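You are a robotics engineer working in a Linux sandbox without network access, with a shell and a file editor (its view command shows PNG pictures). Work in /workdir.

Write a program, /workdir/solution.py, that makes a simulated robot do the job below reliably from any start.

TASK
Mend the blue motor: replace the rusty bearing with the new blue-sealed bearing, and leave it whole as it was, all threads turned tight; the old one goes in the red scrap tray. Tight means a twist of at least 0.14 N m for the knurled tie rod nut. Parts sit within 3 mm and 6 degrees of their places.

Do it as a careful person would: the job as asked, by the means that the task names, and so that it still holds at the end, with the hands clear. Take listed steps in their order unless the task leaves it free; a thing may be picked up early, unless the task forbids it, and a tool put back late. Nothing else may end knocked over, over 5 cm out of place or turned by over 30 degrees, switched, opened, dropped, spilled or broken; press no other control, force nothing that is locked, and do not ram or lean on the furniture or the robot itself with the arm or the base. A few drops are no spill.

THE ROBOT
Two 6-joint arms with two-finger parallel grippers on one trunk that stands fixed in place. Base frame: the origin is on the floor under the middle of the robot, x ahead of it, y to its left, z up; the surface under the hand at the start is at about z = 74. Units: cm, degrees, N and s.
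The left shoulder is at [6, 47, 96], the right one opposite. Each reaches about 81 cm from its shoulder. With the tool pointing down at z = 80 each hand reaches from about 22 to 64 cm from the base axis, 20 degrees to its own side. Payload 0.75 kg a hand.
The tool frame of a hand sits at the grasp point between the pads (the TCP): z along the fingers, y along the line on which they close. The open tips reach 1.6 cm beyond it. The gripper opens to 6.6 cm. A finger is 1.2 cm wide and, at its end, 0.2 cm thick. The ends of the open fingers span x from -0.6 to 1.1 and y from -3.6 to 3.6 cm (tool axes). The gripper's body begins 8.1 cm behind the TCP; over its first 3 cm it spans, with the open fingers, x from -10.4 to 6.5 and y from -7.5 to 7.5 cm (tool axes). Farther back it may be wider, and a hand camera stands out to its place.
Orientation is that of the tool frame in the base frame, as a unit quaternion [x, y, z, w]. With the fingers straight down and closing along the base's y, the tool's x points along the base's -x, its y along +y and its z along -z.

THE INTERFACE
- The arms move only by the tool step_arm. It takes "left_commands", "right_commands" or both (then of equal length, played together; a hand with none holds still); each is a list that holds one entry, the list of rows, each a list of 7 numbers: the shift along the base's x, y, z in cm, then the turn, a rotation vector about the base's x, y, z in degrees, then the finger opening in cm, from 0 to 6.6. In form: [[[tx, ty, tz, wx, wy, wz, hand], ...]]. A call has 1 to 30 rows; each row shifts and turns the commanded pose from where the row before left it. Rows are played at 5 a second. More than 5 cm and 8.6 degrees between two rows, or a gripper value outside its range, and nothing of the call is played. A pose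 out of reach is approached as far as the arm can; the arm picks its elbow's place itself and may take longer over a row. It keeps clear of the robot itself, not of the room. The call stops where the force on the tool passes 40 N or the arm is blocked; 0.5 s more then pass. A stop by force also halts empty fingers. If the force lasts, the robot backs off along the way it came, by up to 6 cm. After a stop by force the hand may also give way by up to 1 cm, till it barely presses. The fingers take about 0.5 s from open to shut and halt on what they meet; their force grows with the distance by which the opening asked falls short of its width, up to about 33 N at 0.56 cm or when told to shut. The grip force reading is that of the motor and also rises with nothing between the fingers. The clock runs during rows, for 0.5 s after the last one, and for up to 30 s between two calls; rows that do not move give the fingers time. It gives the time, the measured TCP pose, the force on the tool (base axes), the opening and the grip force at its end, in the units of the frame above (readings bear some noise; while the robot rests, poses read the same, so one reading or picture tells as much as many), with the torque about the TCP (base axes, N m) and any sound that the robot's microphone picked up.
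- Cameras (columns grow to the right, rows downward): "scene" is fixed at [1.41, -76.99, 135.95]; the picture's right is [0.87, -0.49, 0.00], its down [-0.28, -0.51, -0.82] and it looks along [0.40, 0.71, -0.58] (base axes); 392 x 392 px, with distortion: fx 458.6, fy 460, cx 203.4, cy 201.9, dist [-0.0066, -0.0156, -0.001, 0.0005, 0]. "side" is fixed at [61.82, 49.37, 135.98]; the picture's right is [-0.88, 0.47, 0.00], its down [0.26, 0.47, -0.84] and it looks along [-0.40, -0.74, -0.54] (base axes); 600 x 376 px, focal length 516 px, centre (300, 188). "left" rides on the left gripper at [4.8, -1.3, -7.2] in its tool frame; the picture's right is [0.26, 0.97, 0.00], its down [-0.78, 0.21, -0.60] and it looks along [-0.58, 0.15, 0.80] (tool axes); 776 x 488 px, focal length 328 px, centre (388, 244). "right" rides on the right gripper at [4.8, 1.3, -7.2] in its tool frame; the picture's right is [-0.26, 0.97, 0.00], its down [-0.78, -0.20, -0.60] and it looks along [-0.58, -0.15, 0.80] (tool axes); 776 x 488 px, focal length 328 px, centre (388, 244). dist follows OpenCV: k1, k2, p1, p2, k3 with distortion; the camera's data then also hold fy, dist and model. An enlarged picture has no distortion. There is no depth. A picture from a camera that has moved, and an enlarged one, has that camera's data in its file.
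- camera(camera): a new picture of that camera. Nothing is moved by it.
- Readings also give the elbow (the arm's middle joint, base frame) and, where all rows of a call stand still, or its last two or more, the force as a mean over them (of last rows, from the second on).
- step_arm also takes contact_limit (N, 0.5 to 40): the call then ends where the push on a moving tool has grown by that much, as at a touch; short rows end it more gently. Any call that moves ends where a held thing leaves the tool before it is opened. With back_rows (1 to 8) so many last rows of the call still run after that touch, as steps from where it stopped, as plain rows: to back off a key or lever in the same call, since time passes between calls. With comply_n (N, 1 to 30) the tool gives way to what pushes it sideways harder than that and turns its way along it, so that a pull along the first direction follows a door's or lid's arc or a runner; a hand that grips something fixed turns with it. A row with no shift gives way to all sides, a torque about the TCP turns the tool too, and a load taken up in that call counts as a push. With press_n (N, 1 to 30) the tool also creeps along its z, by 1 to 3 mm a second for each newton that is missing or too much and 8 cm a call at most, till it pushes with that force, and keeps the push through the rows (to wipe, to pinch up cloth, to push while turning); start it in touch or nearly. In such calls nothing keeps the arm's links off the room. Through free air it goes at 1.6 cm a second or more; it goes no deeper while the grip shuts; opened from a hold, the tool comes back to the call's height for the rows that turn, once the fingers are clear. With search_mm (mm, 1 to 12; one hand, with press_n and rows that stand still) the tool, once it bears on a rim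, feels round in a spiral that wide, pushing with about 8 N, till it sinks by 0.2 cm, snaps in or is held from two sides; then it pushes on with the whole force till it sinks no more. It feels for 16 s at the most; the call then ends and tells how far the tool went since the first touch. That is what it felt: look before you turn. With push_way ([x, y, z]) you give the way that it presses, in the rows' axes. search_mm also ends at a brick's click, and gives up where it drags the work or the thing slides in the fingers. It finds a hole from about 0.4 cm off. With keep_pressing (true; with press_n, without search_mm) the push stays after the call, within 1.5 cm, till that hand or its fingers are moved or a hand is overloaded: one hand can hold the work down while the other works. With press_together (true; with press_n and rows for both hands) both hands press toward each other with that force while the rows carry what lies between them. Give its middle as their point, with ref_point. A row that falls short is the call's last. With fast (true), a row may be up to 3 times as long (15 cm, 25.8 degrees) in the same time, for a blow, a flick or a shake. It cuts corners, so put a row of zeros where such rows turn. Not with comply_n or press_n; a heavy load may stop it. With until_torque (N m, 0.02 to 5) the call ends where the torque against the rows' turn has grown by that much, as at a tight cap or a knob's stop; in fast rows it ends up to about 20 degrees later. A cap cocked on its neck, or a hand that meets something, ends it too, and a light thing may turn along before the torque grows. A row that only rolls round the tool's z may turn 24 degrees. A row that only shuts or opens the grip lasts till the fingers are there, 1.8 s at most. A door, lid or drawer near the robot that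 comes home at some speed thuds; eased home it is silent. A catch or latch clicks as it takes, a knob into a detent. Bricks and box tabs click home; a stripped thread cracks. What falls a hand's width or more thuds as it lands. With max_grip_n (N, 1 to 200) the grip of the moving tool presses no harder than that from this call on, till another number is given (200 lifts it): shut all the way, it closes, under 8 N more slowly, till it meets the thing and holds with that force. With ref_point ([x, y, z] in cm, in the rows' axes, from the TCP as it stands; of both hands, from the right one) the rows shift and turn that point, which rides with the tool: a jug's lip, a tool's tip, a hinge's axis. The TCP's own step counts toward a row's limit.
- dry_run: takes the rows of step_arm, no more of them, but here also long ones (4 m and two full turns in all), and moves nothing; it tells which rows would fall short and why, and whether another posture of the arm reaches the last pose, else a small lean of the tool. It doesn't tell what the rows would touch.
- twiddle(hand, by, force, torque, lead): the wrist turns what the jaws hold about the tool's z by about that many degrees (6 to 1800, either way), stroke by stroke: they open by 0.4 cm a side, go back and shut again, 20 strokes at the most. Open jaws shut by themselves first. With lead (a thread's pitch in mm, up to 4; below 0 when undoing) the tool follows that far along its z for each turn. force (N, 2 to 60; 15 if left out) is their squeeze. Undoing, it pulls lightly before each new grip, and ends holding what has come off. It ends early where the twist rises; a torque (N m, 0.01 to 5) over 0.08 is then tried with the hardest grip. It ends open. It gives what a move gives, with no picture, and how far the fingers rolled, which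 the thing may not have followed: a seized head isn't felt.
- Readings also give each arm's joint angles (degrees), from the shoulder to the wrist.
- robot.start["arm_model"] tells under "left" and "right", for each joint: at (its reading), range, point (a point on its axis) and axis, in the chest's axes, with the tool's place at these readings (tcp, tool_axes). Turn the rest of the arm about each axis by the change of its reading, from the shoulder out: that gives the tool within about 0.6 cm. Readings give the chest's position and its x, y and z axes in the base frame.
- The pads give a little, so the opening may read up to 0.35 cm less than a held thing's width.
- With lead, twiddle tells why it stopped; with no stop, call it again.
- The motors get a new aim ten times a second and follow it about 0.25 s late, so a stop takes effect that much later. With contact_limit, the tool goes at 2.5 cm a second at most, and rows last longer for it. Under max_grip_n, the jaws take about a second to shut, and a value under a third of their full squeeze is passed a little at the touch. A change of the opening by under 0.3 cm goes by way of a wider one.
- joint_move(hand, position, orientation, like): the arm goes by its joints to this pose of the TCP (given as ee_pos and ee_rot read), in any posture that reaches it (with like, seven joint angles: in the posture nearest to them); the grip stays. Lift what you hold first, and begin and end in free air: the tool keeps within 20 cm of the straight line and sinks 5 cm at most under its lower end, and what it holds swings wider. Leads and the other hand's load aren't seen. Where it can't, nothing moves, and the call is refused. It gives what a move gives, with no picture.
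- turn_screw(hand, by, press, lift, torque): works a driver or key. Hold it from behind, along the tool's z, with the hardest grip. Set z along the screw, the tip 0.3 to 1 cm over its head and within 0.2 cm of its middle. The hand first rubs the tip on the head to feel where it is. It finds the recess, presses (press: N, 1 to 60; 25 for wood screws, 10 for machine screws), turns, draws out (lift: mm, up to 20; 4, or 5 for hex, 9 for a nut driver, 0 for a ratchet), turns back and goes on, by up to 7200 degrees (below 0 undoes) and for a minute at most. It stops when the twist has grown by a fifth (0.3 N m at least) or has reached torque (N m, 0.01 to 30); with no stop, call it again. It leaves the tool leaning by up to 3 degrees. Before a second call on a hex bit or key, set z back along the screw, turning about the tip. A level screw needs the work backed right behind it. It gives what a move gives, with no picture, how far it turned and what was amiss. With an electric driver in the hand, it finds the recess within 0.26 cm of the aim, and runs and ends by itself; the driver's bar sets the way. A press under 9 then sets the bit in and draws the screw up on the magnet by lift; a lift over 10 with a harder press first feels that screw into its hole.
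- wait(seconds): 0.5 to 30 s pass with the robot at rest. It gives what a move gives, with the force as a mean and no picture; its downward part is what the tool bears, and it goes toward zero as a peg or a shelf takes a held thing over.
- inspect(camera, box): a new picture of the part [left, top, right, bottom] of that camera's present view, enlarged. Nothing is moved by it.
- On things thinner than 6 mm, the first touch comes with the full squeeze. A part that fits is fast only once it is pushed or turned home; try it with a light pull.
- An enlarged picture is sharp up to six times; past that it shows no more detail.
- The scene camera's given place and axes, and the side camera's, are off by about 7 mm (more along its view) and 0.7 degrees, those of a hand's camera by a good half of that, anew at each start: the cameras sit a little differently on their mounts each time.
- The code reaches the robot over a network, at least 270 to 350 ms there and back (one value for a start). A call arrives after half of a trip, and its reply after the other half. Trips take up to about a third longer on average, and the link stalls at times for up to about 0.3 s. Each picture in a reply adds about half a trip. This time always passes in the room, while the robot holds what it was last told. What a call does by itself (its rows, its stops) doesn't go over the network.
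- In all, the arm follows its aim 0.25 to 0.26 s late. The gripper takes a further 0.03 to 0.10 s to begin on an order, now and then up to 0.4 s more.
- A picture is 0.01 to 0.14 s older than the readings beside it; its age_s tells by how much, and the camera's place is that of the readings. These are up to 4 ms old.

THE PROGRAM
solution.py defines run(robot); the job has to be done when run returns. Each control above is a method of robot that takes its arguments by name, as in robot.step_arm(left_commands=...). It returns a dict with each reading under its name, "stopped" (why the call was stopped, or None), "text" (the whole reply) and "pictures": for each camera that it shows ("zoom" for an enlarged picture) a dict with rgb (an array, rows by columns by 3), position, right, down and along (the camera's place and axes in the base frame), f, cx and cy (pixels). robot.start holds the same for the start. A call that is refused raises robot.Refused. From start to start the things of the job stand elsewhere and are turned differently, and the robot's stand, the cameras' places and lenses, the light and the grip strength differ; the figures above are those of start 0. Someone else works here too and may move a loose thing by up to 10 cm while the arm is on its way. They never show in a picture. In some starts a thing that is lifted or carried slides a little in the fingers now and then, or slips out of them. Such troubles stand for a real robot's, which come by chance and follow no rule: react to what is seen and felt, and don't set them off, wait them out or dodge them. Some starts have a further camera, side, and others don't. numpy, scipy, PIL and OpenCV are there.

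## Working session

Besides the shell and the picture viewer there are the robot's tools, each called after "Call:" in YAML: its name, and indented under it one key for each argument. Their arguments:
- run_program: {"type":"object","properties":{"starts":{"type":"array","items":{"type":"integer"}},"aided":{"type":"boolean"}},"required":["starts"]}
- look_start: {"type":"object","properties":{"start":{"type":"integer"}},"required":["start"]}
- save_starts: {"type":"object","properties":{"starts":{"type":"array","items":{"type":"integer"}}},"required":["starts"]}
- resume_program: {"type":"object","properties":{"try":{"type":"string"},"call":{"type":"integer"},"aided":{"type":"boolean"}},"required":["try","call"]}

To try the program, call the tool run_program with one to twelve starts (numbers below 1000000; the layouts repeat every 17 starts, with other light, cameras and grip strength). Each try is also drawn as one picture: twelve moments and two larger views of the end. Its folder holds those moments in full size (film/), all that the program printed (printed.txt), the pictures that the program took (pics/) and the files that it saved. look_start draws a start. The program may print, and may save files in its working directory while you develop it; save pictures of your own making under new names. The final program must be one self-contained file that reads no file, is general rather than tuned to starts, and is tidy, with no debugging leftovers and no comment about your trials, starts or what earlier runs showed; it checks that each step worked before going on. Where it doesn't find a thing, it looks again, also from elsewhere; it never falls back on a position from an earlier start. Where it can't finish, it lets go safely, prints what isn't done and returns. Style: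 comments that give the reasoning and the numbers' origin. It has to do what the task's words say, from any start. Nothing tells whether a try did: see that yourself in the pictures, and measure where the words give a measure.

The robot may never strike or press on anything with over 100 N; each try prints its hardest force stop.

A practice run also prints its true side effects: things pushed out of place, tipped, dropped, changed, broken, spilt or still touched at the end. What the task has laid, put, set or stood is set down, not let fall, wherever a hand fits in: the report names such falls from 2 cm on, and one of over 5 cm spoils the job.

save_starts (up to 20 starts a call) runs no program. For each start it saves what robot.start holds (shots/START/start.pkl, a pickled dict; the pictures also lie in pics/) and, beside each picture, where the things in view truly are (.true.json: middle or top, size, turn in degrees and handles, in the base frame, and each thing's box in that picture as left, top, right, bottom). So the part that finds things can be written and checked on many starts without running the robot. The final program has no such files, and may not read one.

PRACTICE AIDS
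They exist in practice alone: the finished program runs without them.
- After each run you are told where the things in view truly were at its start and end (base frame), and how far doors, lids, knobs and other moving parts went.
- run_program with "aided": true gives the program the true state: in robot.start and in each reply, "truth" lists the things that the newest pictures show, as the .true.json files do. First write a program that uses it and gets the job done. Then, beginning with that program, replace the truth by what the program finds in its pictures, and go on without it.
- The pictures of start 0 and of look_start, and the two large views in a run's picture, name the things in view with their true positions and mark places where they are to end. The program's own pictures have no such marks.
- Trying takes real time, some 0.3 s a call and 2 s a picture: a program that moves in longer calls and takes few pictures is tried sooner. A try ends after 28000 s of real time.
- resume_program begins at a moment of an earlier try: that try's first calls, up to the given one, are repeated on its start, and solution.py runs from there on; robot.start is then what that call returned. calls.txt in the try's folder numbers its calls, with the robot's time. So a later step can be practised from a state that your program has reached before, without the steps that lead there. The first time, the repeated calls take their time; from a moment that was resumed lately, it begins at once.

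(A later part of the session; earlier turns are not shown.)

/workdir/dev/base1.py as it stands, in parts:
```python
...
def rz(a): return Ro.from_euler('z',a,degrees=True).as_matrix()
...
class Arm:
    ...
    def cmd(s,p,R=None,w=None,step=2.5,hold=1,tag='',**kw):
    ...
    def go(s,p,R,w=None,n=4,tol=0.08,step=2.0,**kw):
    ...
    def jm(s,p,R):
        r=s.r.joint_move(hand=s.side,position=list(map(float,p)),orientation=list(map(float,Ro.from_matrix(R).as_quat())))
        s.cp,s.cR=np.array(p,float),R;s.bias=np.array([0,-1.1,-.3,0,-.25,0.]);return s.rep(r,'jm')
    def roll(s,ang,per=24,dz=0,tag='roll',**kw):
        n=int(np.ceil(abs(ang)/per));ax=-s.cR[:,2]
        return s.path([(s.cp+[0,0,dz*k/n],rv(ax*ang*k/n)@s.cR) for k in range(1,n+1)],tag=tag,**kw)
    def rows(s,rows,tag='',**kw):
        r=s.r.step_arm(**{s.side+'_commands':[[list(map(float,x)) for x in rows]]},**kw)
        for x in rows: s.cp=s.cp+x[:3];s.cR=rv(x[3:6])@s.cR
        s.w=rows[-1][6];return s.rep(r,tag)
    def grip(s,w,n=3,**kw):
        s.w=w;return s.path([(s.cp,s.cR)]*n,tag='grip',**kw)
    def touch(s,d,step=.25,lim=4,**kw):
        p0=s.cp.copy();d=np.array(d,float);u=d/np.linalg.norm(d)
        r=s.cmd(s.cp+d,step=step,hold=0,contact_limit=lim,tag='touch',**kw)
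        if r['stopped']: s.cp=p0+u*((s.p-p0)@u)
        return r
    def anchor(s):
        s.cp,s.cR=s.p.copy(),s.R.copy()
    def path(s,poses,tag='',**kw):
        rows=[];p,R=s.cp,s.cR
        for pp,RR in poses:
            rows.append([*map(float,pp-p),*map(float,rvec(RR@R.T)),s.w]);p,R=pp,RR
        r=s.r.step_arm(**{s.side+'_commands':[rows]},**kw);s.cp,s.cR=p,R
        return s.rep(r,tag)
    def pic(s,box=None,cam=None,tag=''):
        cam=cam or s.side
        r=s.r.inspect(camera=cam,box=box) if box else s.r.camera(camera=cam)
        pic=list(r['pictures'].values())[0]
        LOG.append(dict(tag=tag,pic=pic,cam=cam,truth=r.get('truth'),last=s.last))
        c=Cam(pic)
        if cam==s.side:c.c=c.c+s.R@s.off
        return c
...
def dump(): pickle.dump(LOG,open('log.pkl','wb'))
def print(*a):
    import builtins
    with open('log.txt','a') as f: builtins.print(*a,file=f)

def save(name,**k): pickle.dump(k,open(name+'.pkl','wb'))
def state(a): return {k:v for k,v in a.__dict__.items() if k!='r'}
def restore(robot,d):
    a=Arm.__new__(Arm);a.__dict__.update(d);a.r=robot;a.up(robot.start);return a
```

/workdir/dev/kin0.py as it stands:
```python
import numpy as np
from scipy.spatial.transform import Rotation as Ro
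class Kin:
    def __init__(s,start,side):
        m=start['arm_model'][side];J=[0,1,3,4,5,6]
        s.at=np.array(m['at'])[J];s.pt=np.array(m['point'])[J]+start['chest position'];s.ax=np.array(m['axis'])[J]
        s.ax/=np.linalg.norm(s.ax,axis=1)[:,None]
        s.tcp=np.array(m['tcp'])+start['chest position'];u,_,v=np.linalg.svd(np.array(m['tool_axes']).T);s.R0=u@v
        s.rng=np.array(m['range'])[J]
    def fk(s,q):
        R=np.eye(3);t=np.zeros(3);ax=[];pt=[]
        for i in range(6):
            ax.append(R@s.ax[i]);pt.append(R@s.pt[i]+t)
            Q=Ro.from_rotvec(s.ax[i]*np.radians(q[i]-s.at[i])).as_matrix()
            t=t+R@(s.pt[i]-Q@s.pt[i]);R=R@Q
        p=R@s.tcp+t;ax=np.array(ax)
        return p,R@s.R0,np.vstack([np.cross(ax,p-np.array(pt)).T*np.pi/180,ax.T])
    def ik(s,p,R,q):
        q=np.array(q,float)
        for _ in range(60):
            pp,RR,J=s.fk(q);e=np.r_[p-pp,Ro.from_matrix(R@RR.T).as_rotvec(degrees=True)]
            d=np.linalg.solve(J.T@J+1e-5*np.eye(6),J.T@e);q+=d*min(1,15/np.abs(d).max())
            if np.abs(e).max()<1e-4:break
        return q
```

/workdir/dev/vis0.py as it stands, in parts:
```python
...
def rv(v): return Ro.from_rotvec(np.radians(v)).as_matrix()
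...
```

Call:
resume_program:
  try: "010_start2"
  call: 140
  aided: true

```text
start 2: the program ran to its end; ended at 380 s after 61 calls; force stops 1, the hardest at 57 N; side effects: none; picture: runs/011_start2/film.png
truly, at the start (base frame, cm): blue-sealed bearing middle [38.3, 0.1, 74.5], turned 3.0 degrees; end shield middle [37.0, 15.0, 85.0], turned -90.0 degrees; knurled tie rod nut middle [37.0, 19.5, 85.6], turned -90.0 degrees; knurled tie rod nut middle [37.0, 10.5, 85.6], turned -90.0 degrees; cream fan middle [37.0, 15.0, 88.3], turned -90.0 degrees; blue fan cowl middle [37.0, 15.0, 87.5], turned -90.0 degrees; scrap top [33.8, -16.3, 74.4], turned -65.0 degrees; red scrap tray middle [33.8, -16.3, 75.5], turned -65.0 degrees
truly, at the end (base frame, cm): blue-sealed bearing middle [38.3, 0.1, 74.5], turned 3.0 degrees; end shield middle [37.0, 15.0, 85.0], turned -90.0 degrees; knurled tie rod nut middle [37.0, 19.5, 86.1], turned 91.0 degrees; knurled tie rod nut middle [37.0, 10.5, 85.6], turned -90.0 degrees; cream fan middle [31.7, 33.3, 75.3], turned -89.0 degrees; blue fan cowl middle [44.8, 33.0, 77.9], turned -90.0 degrees; rusty bearing middle [37.0, 15.0, 84.9], turned -90.0 degrees; scrap top [33.8, -16.3, 74.4], turned -65.0 degrees; red scrap tray middle [33.8, -16.3, 75.5], turned -65.0 degrees; leaflet middle [70.9, -8.0, 87.3], turned -90.0 degrees
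```

```bash
cd /workdir; d=$(ls -d runs/* | tail -1); grep -v '^left\|^right\|^chest\|^back\|->' $d/log.txt | sed 's/dq \[[^]]*\]//' | cut -c1-170; tail -1 $d/calls.txt; ls $d/pics/*.png | xargs -n1 basename | tr '\n' ' '
```

```text
roll t226.8 p [37.07 19.44 91.09] c-m [ 0.44 -0.24  1.14]  F [-2.0, 1.4, -2.4] -0.04 w 3.19 0.1  
roll t229.9 p [36.89 19.54 91.99] c-m [ 0.33 -0.01  1.06]  F [4.3, -4.1, -1.4] -0.02 w 3.19 0.0  
jm t231.4 p [36.82 19.76 91.44] c-m [ 0.33 -0.26  0.56]  F [-6.0, 4.9, -1.1] -0.02 w 3.19 0.2  
roll t235.5 p [37.36 19.36 92.42] c-m [ 0.22 -0.21  1.29]  F [4.5, -2.9, -1.2] -0.02 w 3.19 0.1  
turn t244.8 p [37.11 19.32 87.79] c-m [ 0.45 -0.36  1.18]  F [-2.1, 2.1, -6.8] 0.05 w 2.01 32.9  
   T [([37.0, 19.5, 86.0], -163.0, 0), ([37.0, 10.5, 85.6], -90.0, 0)]
turn t252.8 p [37.18 19.06 87.85] c-m [ 0.38 -0.1   1.19]  F [1.4, -0.9, -12.6] -0.01 w 1.98 33.1  
   T [([37.0, 19.5, 86.1], 100.0, 0), ([37.0, 10.5, 85.6], -90.0, 0)]
turn t260.5 p [37.16 19.17 88.08] c-m [ 0.4  -0.21  1.03]  F [0.5, -0.7, -3.3] -0.04 w 1.97 33.3  
   T [([36.9, 19.6, 86.3], -20.0, 2), ([37.0, 10.5, 85.6], -90.0, 0)]
turn t268.4 p [37.13 19.28 88.07] c-m [ 0.43 -0.32  1.11]  F [-3.2, 2.5, -2.5] 0.0 w 2.05 32.9  
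   T [([37.0, 19.5, 86.3], -157.0, 5), ([37.0, 10.5, 85.6], -90.0, 0)]
turn t276.6 p [37.13 19.03 88.17] c-m [ 0.43 -0.07  1.08]  F [1.3, -2.0, -2.9] -0.02 w 1.86 32.5  
   T [([36.9, 19.6, 86.3], 124.0, 7), ([37.0, 10.5, 85.6], -90.0, 0)]
turn t283.2 p [38.   20.78 88.02] c-m [-0.44 -1.82  1.3 ]  F [1.9, -1.8, 0.5] -0.05 w 0.0 22.2 stopped in row 9 (left hand): the held thing left the tool; the commanded p
   T [([37.0, 19.5, 86.1], 26.0, 0), ([37.0, 10.5, 85.6], -90.0, 0)]
turn t289.9 p [38.29 21.33 87.66] c-m [-0.73 -2.37  1.73]  F [5.7, -1.3, 0.3] 0.01 w 0.01 22.7  
   T [([37.0, 19.5, 86.1], 70.0, 0), ([37.0, 10.5, 85.6], -90.0, 0)]
turn t298.1 p [37.03 19.6  87.89] c-m [ 0.53 -0.64  1.57]  F [3.1, -9.1, 0.9] 0.04 w 2.03 32.7  
   T [([37.0, 19.5, 86.1], 129.0, 0), ([37.0, 10.5, 85.6], -90.0, 0)]
turn t304.2 p [39.62 19.87 89.02] c-m [-2.06 -0.91  0.51]  F [-4.3, 3.8, -0.1] -0.05 w 0.01 22.5  ['stops so far: 1, the hardest at 57 N']
   T [([37.0, 19.5, 86.1], 91.0, 0), ([37.0, 10.5, 85.6], -90.0, 0)]
pull t305.5 p [39.61 19.87 89.33] c-m [-2.05 -0.91  1.  ]  F [-3.6, 3.0, -2.5] -0.04 w 0.01 22.8  ['stops so far: 1, the hardest at 57 N']
   T [([37.0, 19.5, 86.1], 91.0, 0), ([37.0, 10.5, 85.6], -90.0, 0)]
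roll t309.4 p [42.31 20.24 94.89] c-m [-2.31 -0.59  1.24]  F [8.1, -4.9, 1.9] -0.01 w 0.01 22.9  ['stops so far: 1, the hardest at 57 N']
   T [([37.0, 19.5, 86.1], 91.0, 0), ([37.0, 10.5, 85.6], -90.0, 0)]
touch t320.3 p [43.91 46.98 75.66] c-m [-2.13 -0.6  -0.44]  F [-0.4, -0.1, -0.2] -0.05 w 0.01 23.0 stopped in row 12 (left hand): the force on the tool changed by as much
   T [([37.0, 19.5, 86.1], 91.0, 0), ([37.0, 10.5, 85.6], -90.0, 0)]
grip t321.9 p [43.96 46.98 75.67] c-m [-2.18 -0.6  -0.01]  F [-0.92, 0.18, 0.22] -0.02 w 3.51 0.1  ['stops so far: 1, the hardest at 57 N']
   T [([37.0, 19.5, 86.1], 91.0, 0), ([37.0, 10.5, 85.6], -90.0, 0)]
   T [([37.0, 19.5, 86.1], 91.0, 0), ([37.0, 10.5, 85.6], -90.0, 0)]
roll t334.4 p [37.73 12.4  92.32] c-m [-2.45 -0.88  0.05]  F [-6.8, 6.9, -2.6] 0.05 w 3.51 0.1  ['stops so far: 1, the hardest at 57 N']
turn t344.1 p [39.04  7.59 91.57] c-m [-2.2  -0.77  0.23]  F [-6.5, 7.4, -0.8] -0.05 w 0.02 25.9  ['stops so far: 1, the hardest at 57 N']
   T [([37.0, 19.5, 86.1], 91.0, 0), ([37.0, 10.5, 85.6], -90.0, 0)]
pull t345.4 p [39.08  7.66 91.99] c-m [-2.24 -0.84  0.61]  F [-4.0, 5.4, -2.2] 0.01 w 0.02 26.1  ['stops so far: 1, the hardest at 57 N']
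   T [([37.0, 19.5, 86.1], 91.0, 0), ([37.0, 10.5, 85.6], -90.0, 0)]
roll t349.7 p [ 40.83   4.78 101.7 ] c-m [-2.53 -0.43  1.29]  F [8.0, -8.9, 2.8] -0.02 w 0.02 25.6  ['stops so far: 1, the hardest at 57 N']
   T [([37.0, 19.5, 86.1], 91.0, 0), ([37.0, 10.5, 85.6], -90.0, 0)]
touch t362.3 p [38.02 46.97 75.66] c-m [-2.45 -0.6  -0.84]  F [1.6, -0.7, 3.3] 0.05 w 0.02 26.0 stopped in row 12 (left hand): the force on the tool changed by as much as
   T [([37.0, 19.5, 86.1], 91.0, 0), ([37.0, 10.5, 85.6], -90.0, 0)]
grip t364.0 p [37.91 47.04 75.72] c-m [-2.34 -0.67 -0.06]  F [1.16, 0.92, 0.35] -0.06 w 3.51 0.2  ['stops so far: 1, the hardest at 57 N']
   T [([37.0, 19.5, 86.1], 91.0, 0), ([37.0, 10.5, 85.6], -90.0, 0)]
   T [([37.0, 19.5, 86.1], 91.0, 0), ([37.0, 10.5, 85.6], -90.0, 0)]
201 379.4 s inspect
173_left.png 210_zoom.png 217_left.png 229_zoom.png 236_left.png 241_left.png 244_zoom.png 
```

```bash
cd /workdir
python3 - <<'E'
s=open('dev/base1.py').read()
s=s.replace("""        for x in rows: s.cp=s.cp+x[:3];s.cR=rv(x[3:6])@s.cR
""","""        if r['stopped']:
            print('STOP',r['stopped']);rows=rows[:int(r['stopped'].split()[3])]
        for x in rows: s.cp=s.cp+x[:3];s.cR=rv(x[3:6])@s.cR
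""")
s+='''
def unscrew(a,nut):
    z0=a.p[2]
    for st in range(10):
        ax=-a.cR[:,2]
        a.rows([[0,0,0,0,0,0,0]]*3+[[0,0,0,*(ax*24),0]]*12,tag='turn');nut()
        if a.last['stopped'] or a.last[a.side+'_gripper_width']<1.5: raise RuntimeError
        z=a.p[2]
        if st>=PULL_FROM[0]:
            a.cmd(a.cp+[0,0,1.4],step=.5,tag='pull');nut()
            if a.p[2]>z+.45:return
            a.cmd(a.cp-[0,0,1.4])
        a.rows([[0,0,.07,0,0,0,3.2],[0,0,0,0,0,0,3.2]]+[[0,0,0,*(-ax*24),3.2]]*12,tag='back')
    raise RuntimeError
PULL_FROM=[0]
'''
open('dev/base1.py','w').write(s)
E
cat > solution.py <<'E'
import sys; sys.path.insert(0,'/workdir/dev')
from base1 import *
def run(robot):
  try:
    S=pickle.load(open('/workdir/runs/010_start2/s3.pkl','rb'))
    robot.start=robot.step_arm(left_commands=[[[0,0,0,0,0,0,3.2]]])
    a=restore(robot,S['a']);b=restore(robot,S['b'])
    R=S['R'];dz=-.15
    def nut():
        print('   T',[(t['centre'],t['yaw'],t['tilt']) for t in a.last['truth'] if 'nut' in t['name']])
    a.roll(96);a.go([37.15,19.5,92],rz(0)@a.cR,n=1);a.roll(96)
    for y,z0,spot,pf in ((19.5,87.25,(44,47),0),(10.5,86.9,(38,47),5)):
        a.jm([37.15,y,94],R);a.roll(-180);PULL_FROM[0]=pf
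        a.go([37.15,y,z0+1.5],a.cR,n=1);a.go([37.15,y,z0],a.cR,n=3)
        unscrew(a,nut)
        a.go(a.p+[0,0,5],a.cR,n=1);a.roll(-108);a.pic([238,50,538,240]);nut()
        a.go([*spot,92],R,n=1);a.go([*spot,78.5],R,n=1);a.touch([0,0,-3]);nut();a.grip(3.5);nut()
        a.go([*spot,82],R,n=1);a.pic();a.go([*spot,94],R,n=1);nut()
    a.jm([36,15,97],R)
    a.go([36,15,95],R,w=6.6,n=2);a.pic()
    a.go([37.15,15,91],R,n=2);a.pic([238,30,538,220])
    save('s4',a=state(a),b=state(b),R=R)
  finally:
    dump()
E
```

```text
(no output)
```

Call:
resume_program:
  try: "010_start2"
  call: 140
  aided: true

```text
start 2: the program crashed; ended at 285 s after 25 calls; force stops 0; side effects: none; picture: runs/012_start2/film.png
truly, at the start (base frame, cm): blue-sealed bearing middle [38.3, 0.1, 74.5], turned 3.0 degrees; end shield middle [37.0, 15.0, 85.0], turned -90.0 degrees; knurled tie rod nut middle [37.0, 19.5, 85.6], turned -90.0 degrees; knurled tie rod nut middle [37.0, 10.5, 85.6], turned -90.0 degrees; cream fan middle [37.0, 15.0, 88.3], turned -90.0 degrees; blue fan cowl middle [37.0, 15.0, 87.5], turned -90.0 degrees; scrap top [33.8, -16.3, 74.4], turned -65.0 degrees; red scrap tray middle [33.8, -16.3, 75.5], turned -65.0 degrees
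truly, at the end (base frame, cm): blue-sealed bearing middle [38.3, 0.1, 74.5], turned 3.0 degrees; end shield middle [37.0, 15.0, 85.0], turned -90.0 degrees; knurled tie rod nut middle [37.0, 19.5, 86.1], turned -38.0 degrees; knurled tie rod nut middle [37.0, 10.5, 85.6], turned -90.0 degrees; cream fan middle [31.7, 33.3, 75.3], turned -89.0 degrees; blue fan cowl middle [44.8, 33.0, 77.9], turned -90.0 degrees; rusty bearing middle [37.0, 15.0, 84.9], turned -90.0 degrees; scrap top [33.8, -16.3, 74.4], turned -65.0 degrees; red scrap tray middle [33.8, -16.3, 75.5], turned -65.0 degrees; leaflet middle [70.9, -8.0, 87.3], turned -90.0 degrees
Traceback (most recent call last):
  File "solution.py", line 15, in run
    unscrew(a,nut)
    ~~~~~~~^^^^^^^
  File "/workdir/dev/base1.py", line 104, in unscrew
    if a.last['stopped'] or a.last[a.side+'_gripper_width']<1.5: raise RuntimeError
                                                                 ^^^^^^^^^^^^^^^^^^
RuntimeError
```

```bash
cd /workdir; d=$(ls -d runs/* | tail -1); grep -v '^left\|^right\|^chest\|^back\|->' $d/log.txt | sed 's/dq \[[^]]*\]//' | cut -c1-130; tail -1 $d/calls.txt; ls $d/pics/*.png | xargs -n1 basename | tr '\n' ' '
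```

```text
roll t226.7 p [37.09 19.44 91.09] c-m [ 0.42 -0.24  1.14]  F [-2.1, 1.6, -3.2] -0.01 w 3.16 0.1  
roll t229.8 p [36.86 19.5  91.99] c-m [0.37 0.04 1.06]  F [6.2, -6.1, -0.7] 0.04 w 3.16 0.0  
jm t231.2 p [36.78 19.71 93.35] c-m [ 0.37 -0.21  0.65]  F [-4.8, 3.9, -2.0] 0.0 w 3.16 0.1  
roll t233.7 p [36.9  19.75 93.32] c-m [ 0.25 -0.25  0.68]  F [-3.6, 2.5, -1.2] 0.01 w 3.16 0.1  
turn t241.3 p [37.12 19.49 87.2 ] c-m [ 0.04 -0.04  0.19]  F [-0.5, -0.2, 5.3] -0.05 w 2.02 33.0  
   T [([37.0, 19.5, 86.0], -163.0, 0), ([37.0, 10.5, 85.6], -90.0, 0)]
pull t243.0 p [37.05 19.52 87.31] c-m [ 0.11 -0.07  1.48]  F [6.7, -5.0, -18.0] -0.04 w 2.02 32.9  
   T [([37.0, 19.5, 86.0], -162.0, 0), ([37.0, 10.5, 85.6], -90.0, 0)]
 t244.3 p [37.12 19.56 87.28] c-m [ 0.04 -0.11  0.11]  F [1.6, -2.4, 11.7] -0.03 w 2.02 33.1  
turn t252.2 p [37.1  19.59 87.15] c-m [ 0.06 -0.14  0.31]  F [-2.0, 1.9, 5.5] -0.01 w 2.07 33.5  
   T [([37.0, 19.5, 86.1], 123.0, 0), ([37.0, 10.5, 85.6], -90.0, 0)]
pull t253.8 p [37.01 19.72 87.34] c-m [ 0.15 -0.27  1.52]  F [5.2, -3.4, -15.8] -0.07 w 2.07 33.1  
   T [([37.0, 19.5, 86.1], 125.0, 0), ([37.0, 10.5, 85.6], -90.0, 0)]
 t255.1 p [37.05 19.73 87.32] c-m [ 0.11 -0.28  0.14]  F [3.4, -0.3, 8.7] -0.03 w 2.07 33.1  
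turn t263.0 p [37.09 19.67 87.06] c-m [ 0.07 -0.22  0.47]  F [0.4, 0.4, 4.2] 0.01 w 2.04 33.5  
   T [([37.0, 19.5, 86.1], 48.0, 1), ([37.0, 10.5, 85.6], -90.0, 0)]
pull t264.7 p [36.99 19.71 87.42] c-m [ 0.17 -0.26  1.51]  F [5.5, -5.1, -6.9] -0.06 w 2.04 32.4  
   T [([36.9, 19.5, 86.5], 49.0, 1), ([37.0, 10.5, 85.6], -90.0, 0)]
 t265.9 p [37.06 19.67 87.19] c-m [ 0.1  -0.22  0.34]  F [1.4, -1.4, 1.9] -0.06 w 2.04 33.1  
turn t273.9 p [37.04 19.6  87.18] c-m [ 0.12 -0.15  0.42]  F [-0.4, 1.1, 1.0] 0.02 w 2.09 33.1  
   T [([37.0, 19.5, 86.2], -23.0, 1), ([37.0, 10.5, 85.6], -90.0, 0)]
pull t275.6 p [37.02 19.67 87.63] c-m [ 0.14 -0.22  1.37]  F [5.1, -2.9, -7.4] 0.0 w 2.09 32.8  
   T [([37.0, 19.6, 86.6], -22.0, 1), ([37.0, 10.5, 85.6], -90.0, 0)]
 t276.9 p [37.11 19.59 87.29] c-m [ 0.05 -0.14  0.31]  F [-0.5, 0.3, 3.6] -0.01 w 2.09 33.2  
STOP stopped in row 15 (left hand): the held thing left the tool; the commanded pose is now the measured one
turn t285.1 p [35.68 18.26 87.08] c-m [1.48 1.19 0.59]  F [2.9, -2.9, 0.7] -0.01 w 0.0 26.1 stopped in row 15 (left hand): the hel
   T [([37.0, 19.5, 86.1], -38.0, 0), ([37.0, 10.5, 85.6], -90.0, 0)]
165 285.1 s step_arm
174_left.png 
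```

```bash
cd /workdir && ls -la && ls runs dev && cat dev/base1.py
```

```text
total 36
drwxr-xr-x  7 agent agent 4096 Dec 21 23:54 .
drwxr-xr-x 22 root  root  4096 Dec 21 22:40 ..
drwxr-xr-x  3 agent agent 4096 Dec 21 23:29 dev
drwxr-xr-x  2 agent agent 4096 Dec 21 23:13 pics
drwxr-xr-x 16 agent agent 4096 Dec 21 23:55 runs
drwxr-xr-x 19 agent agent 4096 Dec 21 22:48 shots
-rw-r--r--  1 agent agent 1122 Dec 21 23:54 solution.py
drwxr-xr-x  3 agent agent 4096 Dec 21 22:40 start0
dev:
__pycache__
base0.py
base1.py
cal1.py
cal2.py
cal3.py
cal4.py
cal5.py
exp1.py
kin0.py
mont.py
plot.py
vis0.py

runs:
002_start0
003_start2
004_start2
005_start2
006_start2
006_start4
007_start2
007_start5
007_start6
008_start2
009_start2
010_start2
011_start2
012_start2
import sys; sys.path.insert(0,'/workdir/dev')
import numpy as np, pickle, cv2
from scipy.spatial.transform import Rotation as Ro
from kin0 import Kin
from vis0 import *
np.set_printoptions(suppress=True,precision=2,linewidth=200)
DOWN=np.diag([-1.,1,-1])
def rz(a): return Ro.from_euler('z',a,degrees=True).as_matrix()
def rvec(R): return Ro.from_matrix(R).as_rotvec(degrees=True)
LOG=[]
DB=np.array([.1,.68,.52,.17,.2,.08])
class Arm:
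    def __init__(s,robot,side,start=None):
        s.r=robot;s.side=side;s.K=Kin(start or robot.start,side);s.up(robot.start);s.cp=s.p.copy();s.cR=s.R.copy();s.w=6.6
        s.bias=np.array([0,.1,-.58,0,.15,0.]);s.off=np.array([0.1,0.588,-0.34])
    def up(s,r):
        s.last=r
        s.p=np.array(r[s.side+'_ee_pos'],float);s.R=Ro.from_quat(r[s.side+'_ee_rot']).as_matrix()
        s.q=s.K.ik(s.p,s.R,np.array(r[s.side+'_joint angles'])[[0,1,3,4,5,6]])
    def rep(s,r,tag=''):
        s.up(r)
        if tag==' go' and not r['stopped']: return r
        extra=[l for l in r['text'].split('\n') if not l.startswith(('left','right','chest','clock','stopped'))]
        print(tag,'t%.1f'%r['clock'],'p',s.p,'c-m',s.cp-s.p,'dq',s.K.ik(s.cp,s.cR,s.q)-s.q,'F',r.get(s.side+'_mean force',r[s.side+'_force']),r[s.side+'_ft_torque'][2],'w',r[s.side+'_gripper_width'],r[s.side+'_gripper_force'],(r['stopped'] or '')[:150],extra or '')
        LOG.append(dict(tag=tag,cp=s.cp.copy(),cR=s.cR.copy(),r=r))
        return r
    def cmd(s,p,R=None,w=None,step=2.5,hold=1,tag='',**kw):
        if w is not None:s.w=w
        if R is None:R=s.cR
        d=np.array(p)-s.cp;v=rvec(R@s.cR.T)
        n=int(max(1,np.ceil(np.linalg.norm(d)/step),np.ceil(np.linalg.norm(v)/8)))
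        rows=[[*(d/n),*(v/n),s.w]]*n+[[0,0,0,0,0,0,s.w]]*hold
        r=s.r.step_arm(**{s.side+'_commands':[[list(map(float,x)) for x in rows]]},**kw)
        s.cp=np.array(p,float);s.cR=R
        return s.rep(r,tag)
    def go(s,p,R,w=None,n=4,tol=0.08,step=2.0,**kw):
        if w is not None:s.w=w
        p=np.array(p,float);qt=s.K.ik(p,R,s.q)
        for i in range(n):
            e=qt-s.q;q0=s.q;qc0=s.K.ik(s.cp,s.cR,s.q)
            mv=np.abs(e)>np.array([.04,.05,.06,.12,.12,.15])
            qc=np.where(mv,qt+s.bias+DB*np.sign(e),qc0+e)
            pp,RR,_=s.K.fk(qc)
            d=pp-s.cp;v=rvec(RR@s.cR.T);m=int(max(1,np.ceil(np.linalg.norm(d)/step),np.ceil(np.linalg.norm(v)/8)))
            fr=np.r_[np.ones(m-1),.55,.3,.15];fr=np.cumsum(fr)/m
            s.path([(s.cp+d*f,rv(v*f)@s.cR) for f in fr],tag=' go',**kw)
            moved=(s.q-q0)*np.sign(e)>0.15
            s.bias=np.where(moved&mv,s.bias+(.5 if i else .8)*(qc-s.q-DB*np.sign(e)-s.bias),s.bias)
            if np.linalg.norm((s.p-p)*[1,1,.6])<tol and np.linalg.norm(rvec(s.R@R.T))<0.6:break
        print('  -> err',s.p-p,rvec(s.R@R.T),i+1,'bias',s.bias)
    def jm(s,p,R):
        r=s.r.joint_move(hand=s.side,position=list(map(float,p)),orientation=list(map(float,Ro.from_matrix(R).as_quat())))
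        s.cp,s.cR=np.array(p,float),R;s.bias=np.array([0,-1.1,-.3,0,-.25,0.]);return s.rep(r,'jm')
    def roll(s,ang,per=24,dz=0,tag='roll',**kw):
        n=int(np.ceil(abs(ang)/per));ax=-s.cR[:,2]
        return s.path([(s.cp+[0,0,dz*k/n],rv(ax*ang*k/n)@s.cR) for k in range(1,n+1)],tag=tag,**kw)
    def rows(s,rows,tag='',**kw):
        r=s.r.step_arm(**{s.side+'_commands':[[list(map(float,x)) for x in rows]]},**kw)
        if r['stopped']:
            print('STOP',r['stopped']);rows=rows[:int(r['stopped'].split()[3])]
        for x in rows: s.cp=s.cp+x[:3];s.cR=rv(x[3:6])@s.cR
        s.w=rows[-1][6];return s.rep(r,tag)
    def grip(s,w,n=3,**kw):
        s.w=w;return s.path([(s.cp,s.cR)]*n,tag='grip',**kw)
    def touch(s,d,step=.25,lim=4,**kw):
        p0=s.cp.copy();d=np.array(d,float);u=d/np.linalg.norm(d)
        r=s.cmd(s.cp+d,step=step,hold=0,contact_limit=lim,tag='touch',**kw)
        if r['stopped']: s.cp=p0+u*((s.p-p0)@u)
        return r
    def anchor(s):
        s.cp,s.cR=s.p.copy(),s.R.copy()
    def path(s,poses,tag='',**kw):
        rows=[];p,R=s.cp,s.cR
        for pp,RR in poses:
            rows.append([*map(float,pp-p),*map(float,rvec(RR@R.T)),s.w]);p,R=pp,RR
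        r=s.r.step_arm(**{s.side+'_commands':[rows]},**kw);s.cp,s.cR=p,R
        return s.rep(r,tag)
    def pic(s,box=None,cam=None,tag=''):
        cam=cam or s.side
        r=s.r.inspect(camera=cam,box=box) if box else s.r.camera(camera=cam)
        pic=list(r['pictures'].values())[0]
        LOG.append(dict(tag=tag,pic=pic,cam=cam,truth=r.get('truth'),last=s.last))
        c=Cam(pic)
        if cam==s.side:c.c=c.c+s.R@s.off
        return c
    def truth(s,*names):
        for t in s.last.get('truth',[]):
            if any(n in t['name'] for n in names) and not('cowl' in t['name'] and 'cowl' not in names):print('   T',t['name'],t.get('centre'),t['size'],t['yaw'],t.get('tilt'),t.get('foot_top_z'))
def dump(): pickle.dump(LOG,open('log.pkl','wb'))
def print(*a):
    import builtins
    with open('log.txt','a') as f: builtins.print(*a,file=f)

def save(name,**k): pickle.dump(k,open(name+'.pkl','wb'))
def state(a): return {k:v for k,v in a.__dict__.items() if k!='r'}
def restore(robot,d):
    a=Arm.__new__(Arm);a.__dict__.update(d);a.r=robot;a.up(robot.start);return a

def unscrew(a,nut):
    z0=a.p[2]
    for st in range(10):
        ax=-a.cR[:,2]
        a.rows([[0,0,0,0,0,0,0]]*3+[[0,0,0,*(ax*24),0]]*12,tag='turn');nut()
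        if a.last['stopped'] or a.last[a.side+'_gripper_width']<1.5: raise RuntimeError
        z=a.p[2]
        if st>=PULL_FROM[0]:
            a.cmd(a.cp+[0,0,1.4],step=.5,tag='pull');nut()
            if a.p[2]>z+.45:return
            a.cmd(a.cp-[0,0,1.4])
        a.rows([[0,0,.07,0,0,0,3.2],[0,0,0,0,0,0,3.2]]+[[0,0,0,*(-ax*24),3.2]]*12,tag='back')
    raise RuntimeError
PULL_FROM=[0]
```

```bash
cd /workdir && cat dev/kin0.py dev/vis0.py dev/cal2.py dev/mont.py && cat solution.py
```

```text
import numpy as np
from scipy.spatial.transform import Rotation as Ro
class Kin:
    def __init__(s,start,side):
        m=start['arm_model'][side];J=[0,1,3,4,5,6]
        s.at=np.array(m['at'])[J];s.pt=np.array(m['point'])[J]+start['chest position'];s.ax=np.array(m['axis'])[J]
        s.ax/=np.linalg.norm(s.ax,axis=1)[:,None]
        s.tcp=np.array(m['tcp'])+start['chest position'];u,_,v=np.linalg.svd(np.array(m['tool_axes']).T);s.R0=u@v
        s.rng=np.array(m['range'])[J]
    def fk(s,q):
        R=np.eye(3);t=np.zeros(3);ax=[];pt=[]
        for i in range(6):
            ax.append(R@s.ax[i]);pt.append(R@s.pt[i]+t)
            Q=Ro.from_rotvec(s.ax[i]*np.radians(q[i]-s.at[i])).as_matrix()
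            t=t+R@(s.pt[i]-Q@s.pt[i]);R=R@Q
        p=R@s.tcp+t;ax=np.array(ax)
        return p,R@s.R0,np.vstack([np.cross(ax,p-np.array(pt)).T*np.pi/180,ax.T])
    def ik(s,p,R,q):
        q=np.array(q,float)
        for _ in range(60):
            pp,RR,J=s.fk(q);e=np.r_[p-pp,Ro.from_matrix(R@RR.T).as_rotvec(degrees=True)]
            d=np.linalg.solve(J.T@J+1e-5*np.eye(6),J.T@e);q+=d*min(1,15/np.abs(d).max())
            if np.abs(e).max()<1e-4:break
        return q
import numpy as np, cv2, pickle
from scipy.spatial.transform import Rotation as Ro
from scipy.ndimage import map_coordinates
from scipy.optimize import least_squares
class Cam:
    def __init__(s,p):
        s.rgb=np.asarray(p['rgb']);s.c=np.array(p['position'],float)
        M=np.array([p['right'],p['down'],p['along']],float)
        u,_,v=np.linalg.svd(M);s.R=u@v
        s.f=p['f'];s.cx=p['cx'];s.cy=p['cy']
    def proj(s,P):
        q=(P-s.c)@s.R.T
        return np.stack([s.cx+s.f*q[...,0]/q[...,2],s.cy+s.f*q[...,1]/q[...,2]],-1)
    def ray(s,uv):
        uv=np.asarray(uv,float)
        d=np.stack([(uv[...,0]-s.cx)/s.f,(uv[...,1]-s.cy)/s.f,np.ones(uv.shape[:-1])],-1)@s.R
        return d
    def hit(s,uv,z):
        d=s.ray(uv);return s.c+d*((z-s.c[2])/d[...,2])[...,None]
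def rv(v): return Ro.from_rotvec(np.radians(v)).as_matrix()
def samp(img,uv):
    return map_coordinates(img,[uv[...,1]-0.5,uv[...,0]-0.5],order=1,mode='nearest')
def search(img,uv,n,rng,pol):
    t=np.arange(-rng-1,rng+1.01,0.5)
    pr=samp(img,uv[:,None]+n[:,None]*t[None,:,None])
    g=(pr[:,2:]-pr[:,:-2]); t=t[1:-1]
    g=np.where(pol[:,None]==0,np.abs(g),g*pol[:,None])
    k=np.argmax(g[:,1:-1]*np.exp(-0.5*(t[1:-1]/rng)**2),1)+1
    i=np.arange(len(k));a,b,c=g[i,k-1],g[i,k],g[i,k+1]
    d=np.clip(0.5*(a-c)/np.minimum(a-2*b+c,-1e-6),-1,1)
    return t[k]+0.5*d,b
import sys; sys.path.insert(0,'dev')
from vis0 import *
def blue(rgb):
    f=rgb.astype(np.float32);return cv2.GaussianBlur(f[...,2]-f[...,0],(0,0),0.7)
def pts(x,r,z,a):
    P=np.stack([r*np.cos(a),r*np.sin(a),z+0*a],-1)
    return P@rv(x[3:6]).T+x[:3]
def fitcowl(cam,z0=89.3):
    B=blue(cam.rgb);dark=cv2.dilate((cv2.morphologyEx((cam.rgb.max(2)<55).astype(np.uint8),cv2.MORPH_OPEN,np.ones((11,11)))),np.ones((11,11))).astype(np.float32)
    m=(B>35).astype(np.uint8);m=cv2.morphologyEx(m,cv2.MORPH_CLOSE,np.ones((9,9)))
    cs,_=cv2.findContours(m,cv2.RETR_EXTERNAL,cv2.CHAIN_APPROX_NONE);c=max(cs,key=cv2.contourArea)[:,0]
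    P=cam.hit(c+0.5,z0)[:,:2]
    rs=np.random.default_rng(0);best=None
    for _ in range(500):
        q=P[rs.choice(len(P),3,replace=False)]
        try: s=np.linalg.solve(np.c_[2*q,np.ones(3)],(q**2).sum(1))
        except: continue
        r=np.sqrt(s[2]+s[:2]@s[:2])
        if not 5.6<r<6.7: continue
        n=(np.abs(np.linalg.norm(P-s[:2],axis=1)-r)<0.08).sum()
        if best is None or n>best[0]:best=(n,s[:2],r)
    c=np.r_[best[1],z0];c=cam.c+(c-cam.c)*6.15/best[2]
    x=np.r_[c,0,0,0]
    a=np.linspace(0,2*np.pi,120,endpoint=False)+0.026
    R=np.r_[a*0+6.15,a*0+5.08];Z=np.r_[a*0-0.1,a*0-0.1];A=np.r_[a,a];pol=np.r_[a*0-1,a*0+1]
    for it,rng in enumerate([6,5,4,3,2,2,2]):
        if it==4:
            for rr in (2.37,3.08,3.8,4.51):
                R=np.r_[R,a*0+rr-.1,a*0+rr+.1];Z=np.r_[Z,a*0-.05,a*0-.05];A=np.r_[A,a,a];pol=np.r_[pol,a*0+1,a*0-1]
        uv=cam.proj(pts(x,R,Z,A));tg=cam.proj(pts(x,R,Z,A+1e-3))-uv;n=np.stack([-tg[:,1],tg[:,0]],1);n/=np.linalg.norm(n,axis=1)[:,None]
        n*=np.sign(np.sum(n*(cam.proj(pts(x,R+.01,Z,A))-uv),1))[:,None]
        d,s=search(B,uv,n,rng,pol);ok=(s>8)&(uv[:,1]>3)&(samp(dark,uv)<.1)
        tgt=uv+n*d[:,None]
        def res(y):
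            return np.r_[np.sum((cam.proj(pts(np.r_[y[:5],0],R,Z,A))-tgt)*n,1)[ok],y[3:5]*0.01]
        so=least_squares(res,x[:5],loss='cauchy',f_scale=0.4);x[:5]=so.x[:5]
    rr,aa=np.meshgrid(np.arange(2.6,5,0.02),np.radians(np.arange(0,360,.5)))
    uv=cam.proj(pts(x,rr,0*rr,aa));v=samp(B,uv).mean(1)
    yaw=np.degrees(np.angle(np.sum(v*np.exp(12j*aa[:,0]))))/12
    x[5]=yaw
    return x,np.median(np.abs(so.fun))
if __name__=='__main__':
    L=pickle.load(open('runs/003_start2/log.pkl','rb'))
    lines=open('runs/003_start2/printed.txt').read().split('\n')[1:]
    np.set_printoptions(suppress=True,precision=2,linewidth=200)
    for r,l in zip(L,lines):
        cam=Cam(r['pictures']['left']);x,e=fitcowl(cam)
        cmd=np.array(l.split('[')[1].split(']')[0].split(),float);err=np.array(l.split('[')[2].split(']')[0].split(),float);p=cmd+err
        D=rv(np.r_[x[3:5],0])@rv([0,0,x[5]])
        cor=p+D.T@(x[:3]-p)
        print(cmd,x,'corr',cor,'%.2f'%e,l.split('F ')[1].split(']')[0])
import cv2, numpy as np, sys
def mont(ims,out,cols=2,scale=1.0,labels=None):
    ims=[cv2.imread(i) if isinstance(i,str) else i for i in ims]
    h=max(i.shape[0] for i in ims);w=max(i.shape[1] for i in ims)
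    rows=(len(ims)+cols-1)//cols
    o=np.zeros((h*rows,w*cols,3),np.uint8)
    for k,i in enumerate(ims):
        y,x=k//cols*h,k%cols*w
        o[y:y+i.shape[0],x:x+i.shape[1]]=i
        if labels: cv2.putText(o,str(labels[k]),(x+4,y+int(16/scale)),0,0.5/scale,(0,255,255),max(1,int(1/scale)))
    if scale!=1:o=cv2.resize(o,None,fx=scale,fy=scale,interpolation=cv2.INTER_AREA)
    cv2.imwrite(out,o)
if __name__=='__main__':
    fs=sys.argv[4:]
    mont(fs,sys.argv[1],int(sys.argv[2]),float(sys.argv[3]),[f.split('/')[-1][:-4] for f in fs])
import sys; sys.path.insert(0,'/workdir/dev')
from base1 import *
def run(robot):
  try:
    S=pickle.load(open('/workdir/runs/010_start2/s3.pkl','rb'))
    robot.start=robot.step_arm(left_commands=[[[0,0,0,0,0,0,3.2]]])
    a=restore(robot,S['a']);b=restore(robot,S['b'])
    R=S['R'];dz=-.15
    def nut():
        print('   T',[(t['centre'],t['yaw'],t['tilt']) for t in a.last['truth'] if 'nut' in t['name']])
    a.roll(96);a.go([37.15,19.5,92],rz(0)@a.cR,n=1);a.roll(96)
    for y,z0,spot,pf in ((19.5,87.25,(44,47),0),(10.5,86.9,(38,47),5)):
        a.jm([37.15,y,94],R);a.roll(-180);PULL_FROM[0]=pf
        a.go([37.15,y,z0+1.5],a.cR,n=1);a.go([37.15,y,z0],a.cR,n=3)
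        unscrew(a,nut)
        a.go(a.p+[0,0,5],a.cR,n=1);a.roll(-108);a.pic([238,50,538,240]);nut()
        a.go([*spot,92],R,n=1);a.go([*spot,78.5],R,n=1);a.touch([0,0,-3]);nut();a.grip(3.5);nut()
        a.go([*spot,82],R,n=1);a.pic();a.go([*spot,94],R,n=1);nut()
    a.jm([36,15,97],R)
    a.go([36,15,95],R,w=6.6,n=2);a.pic()
    a.go([37.15,15,91],R,n=2);a.pic([238,30,538,220])
    save('s4',a=state(a),b=state(b),R=R)
  finally:
    dump()
```

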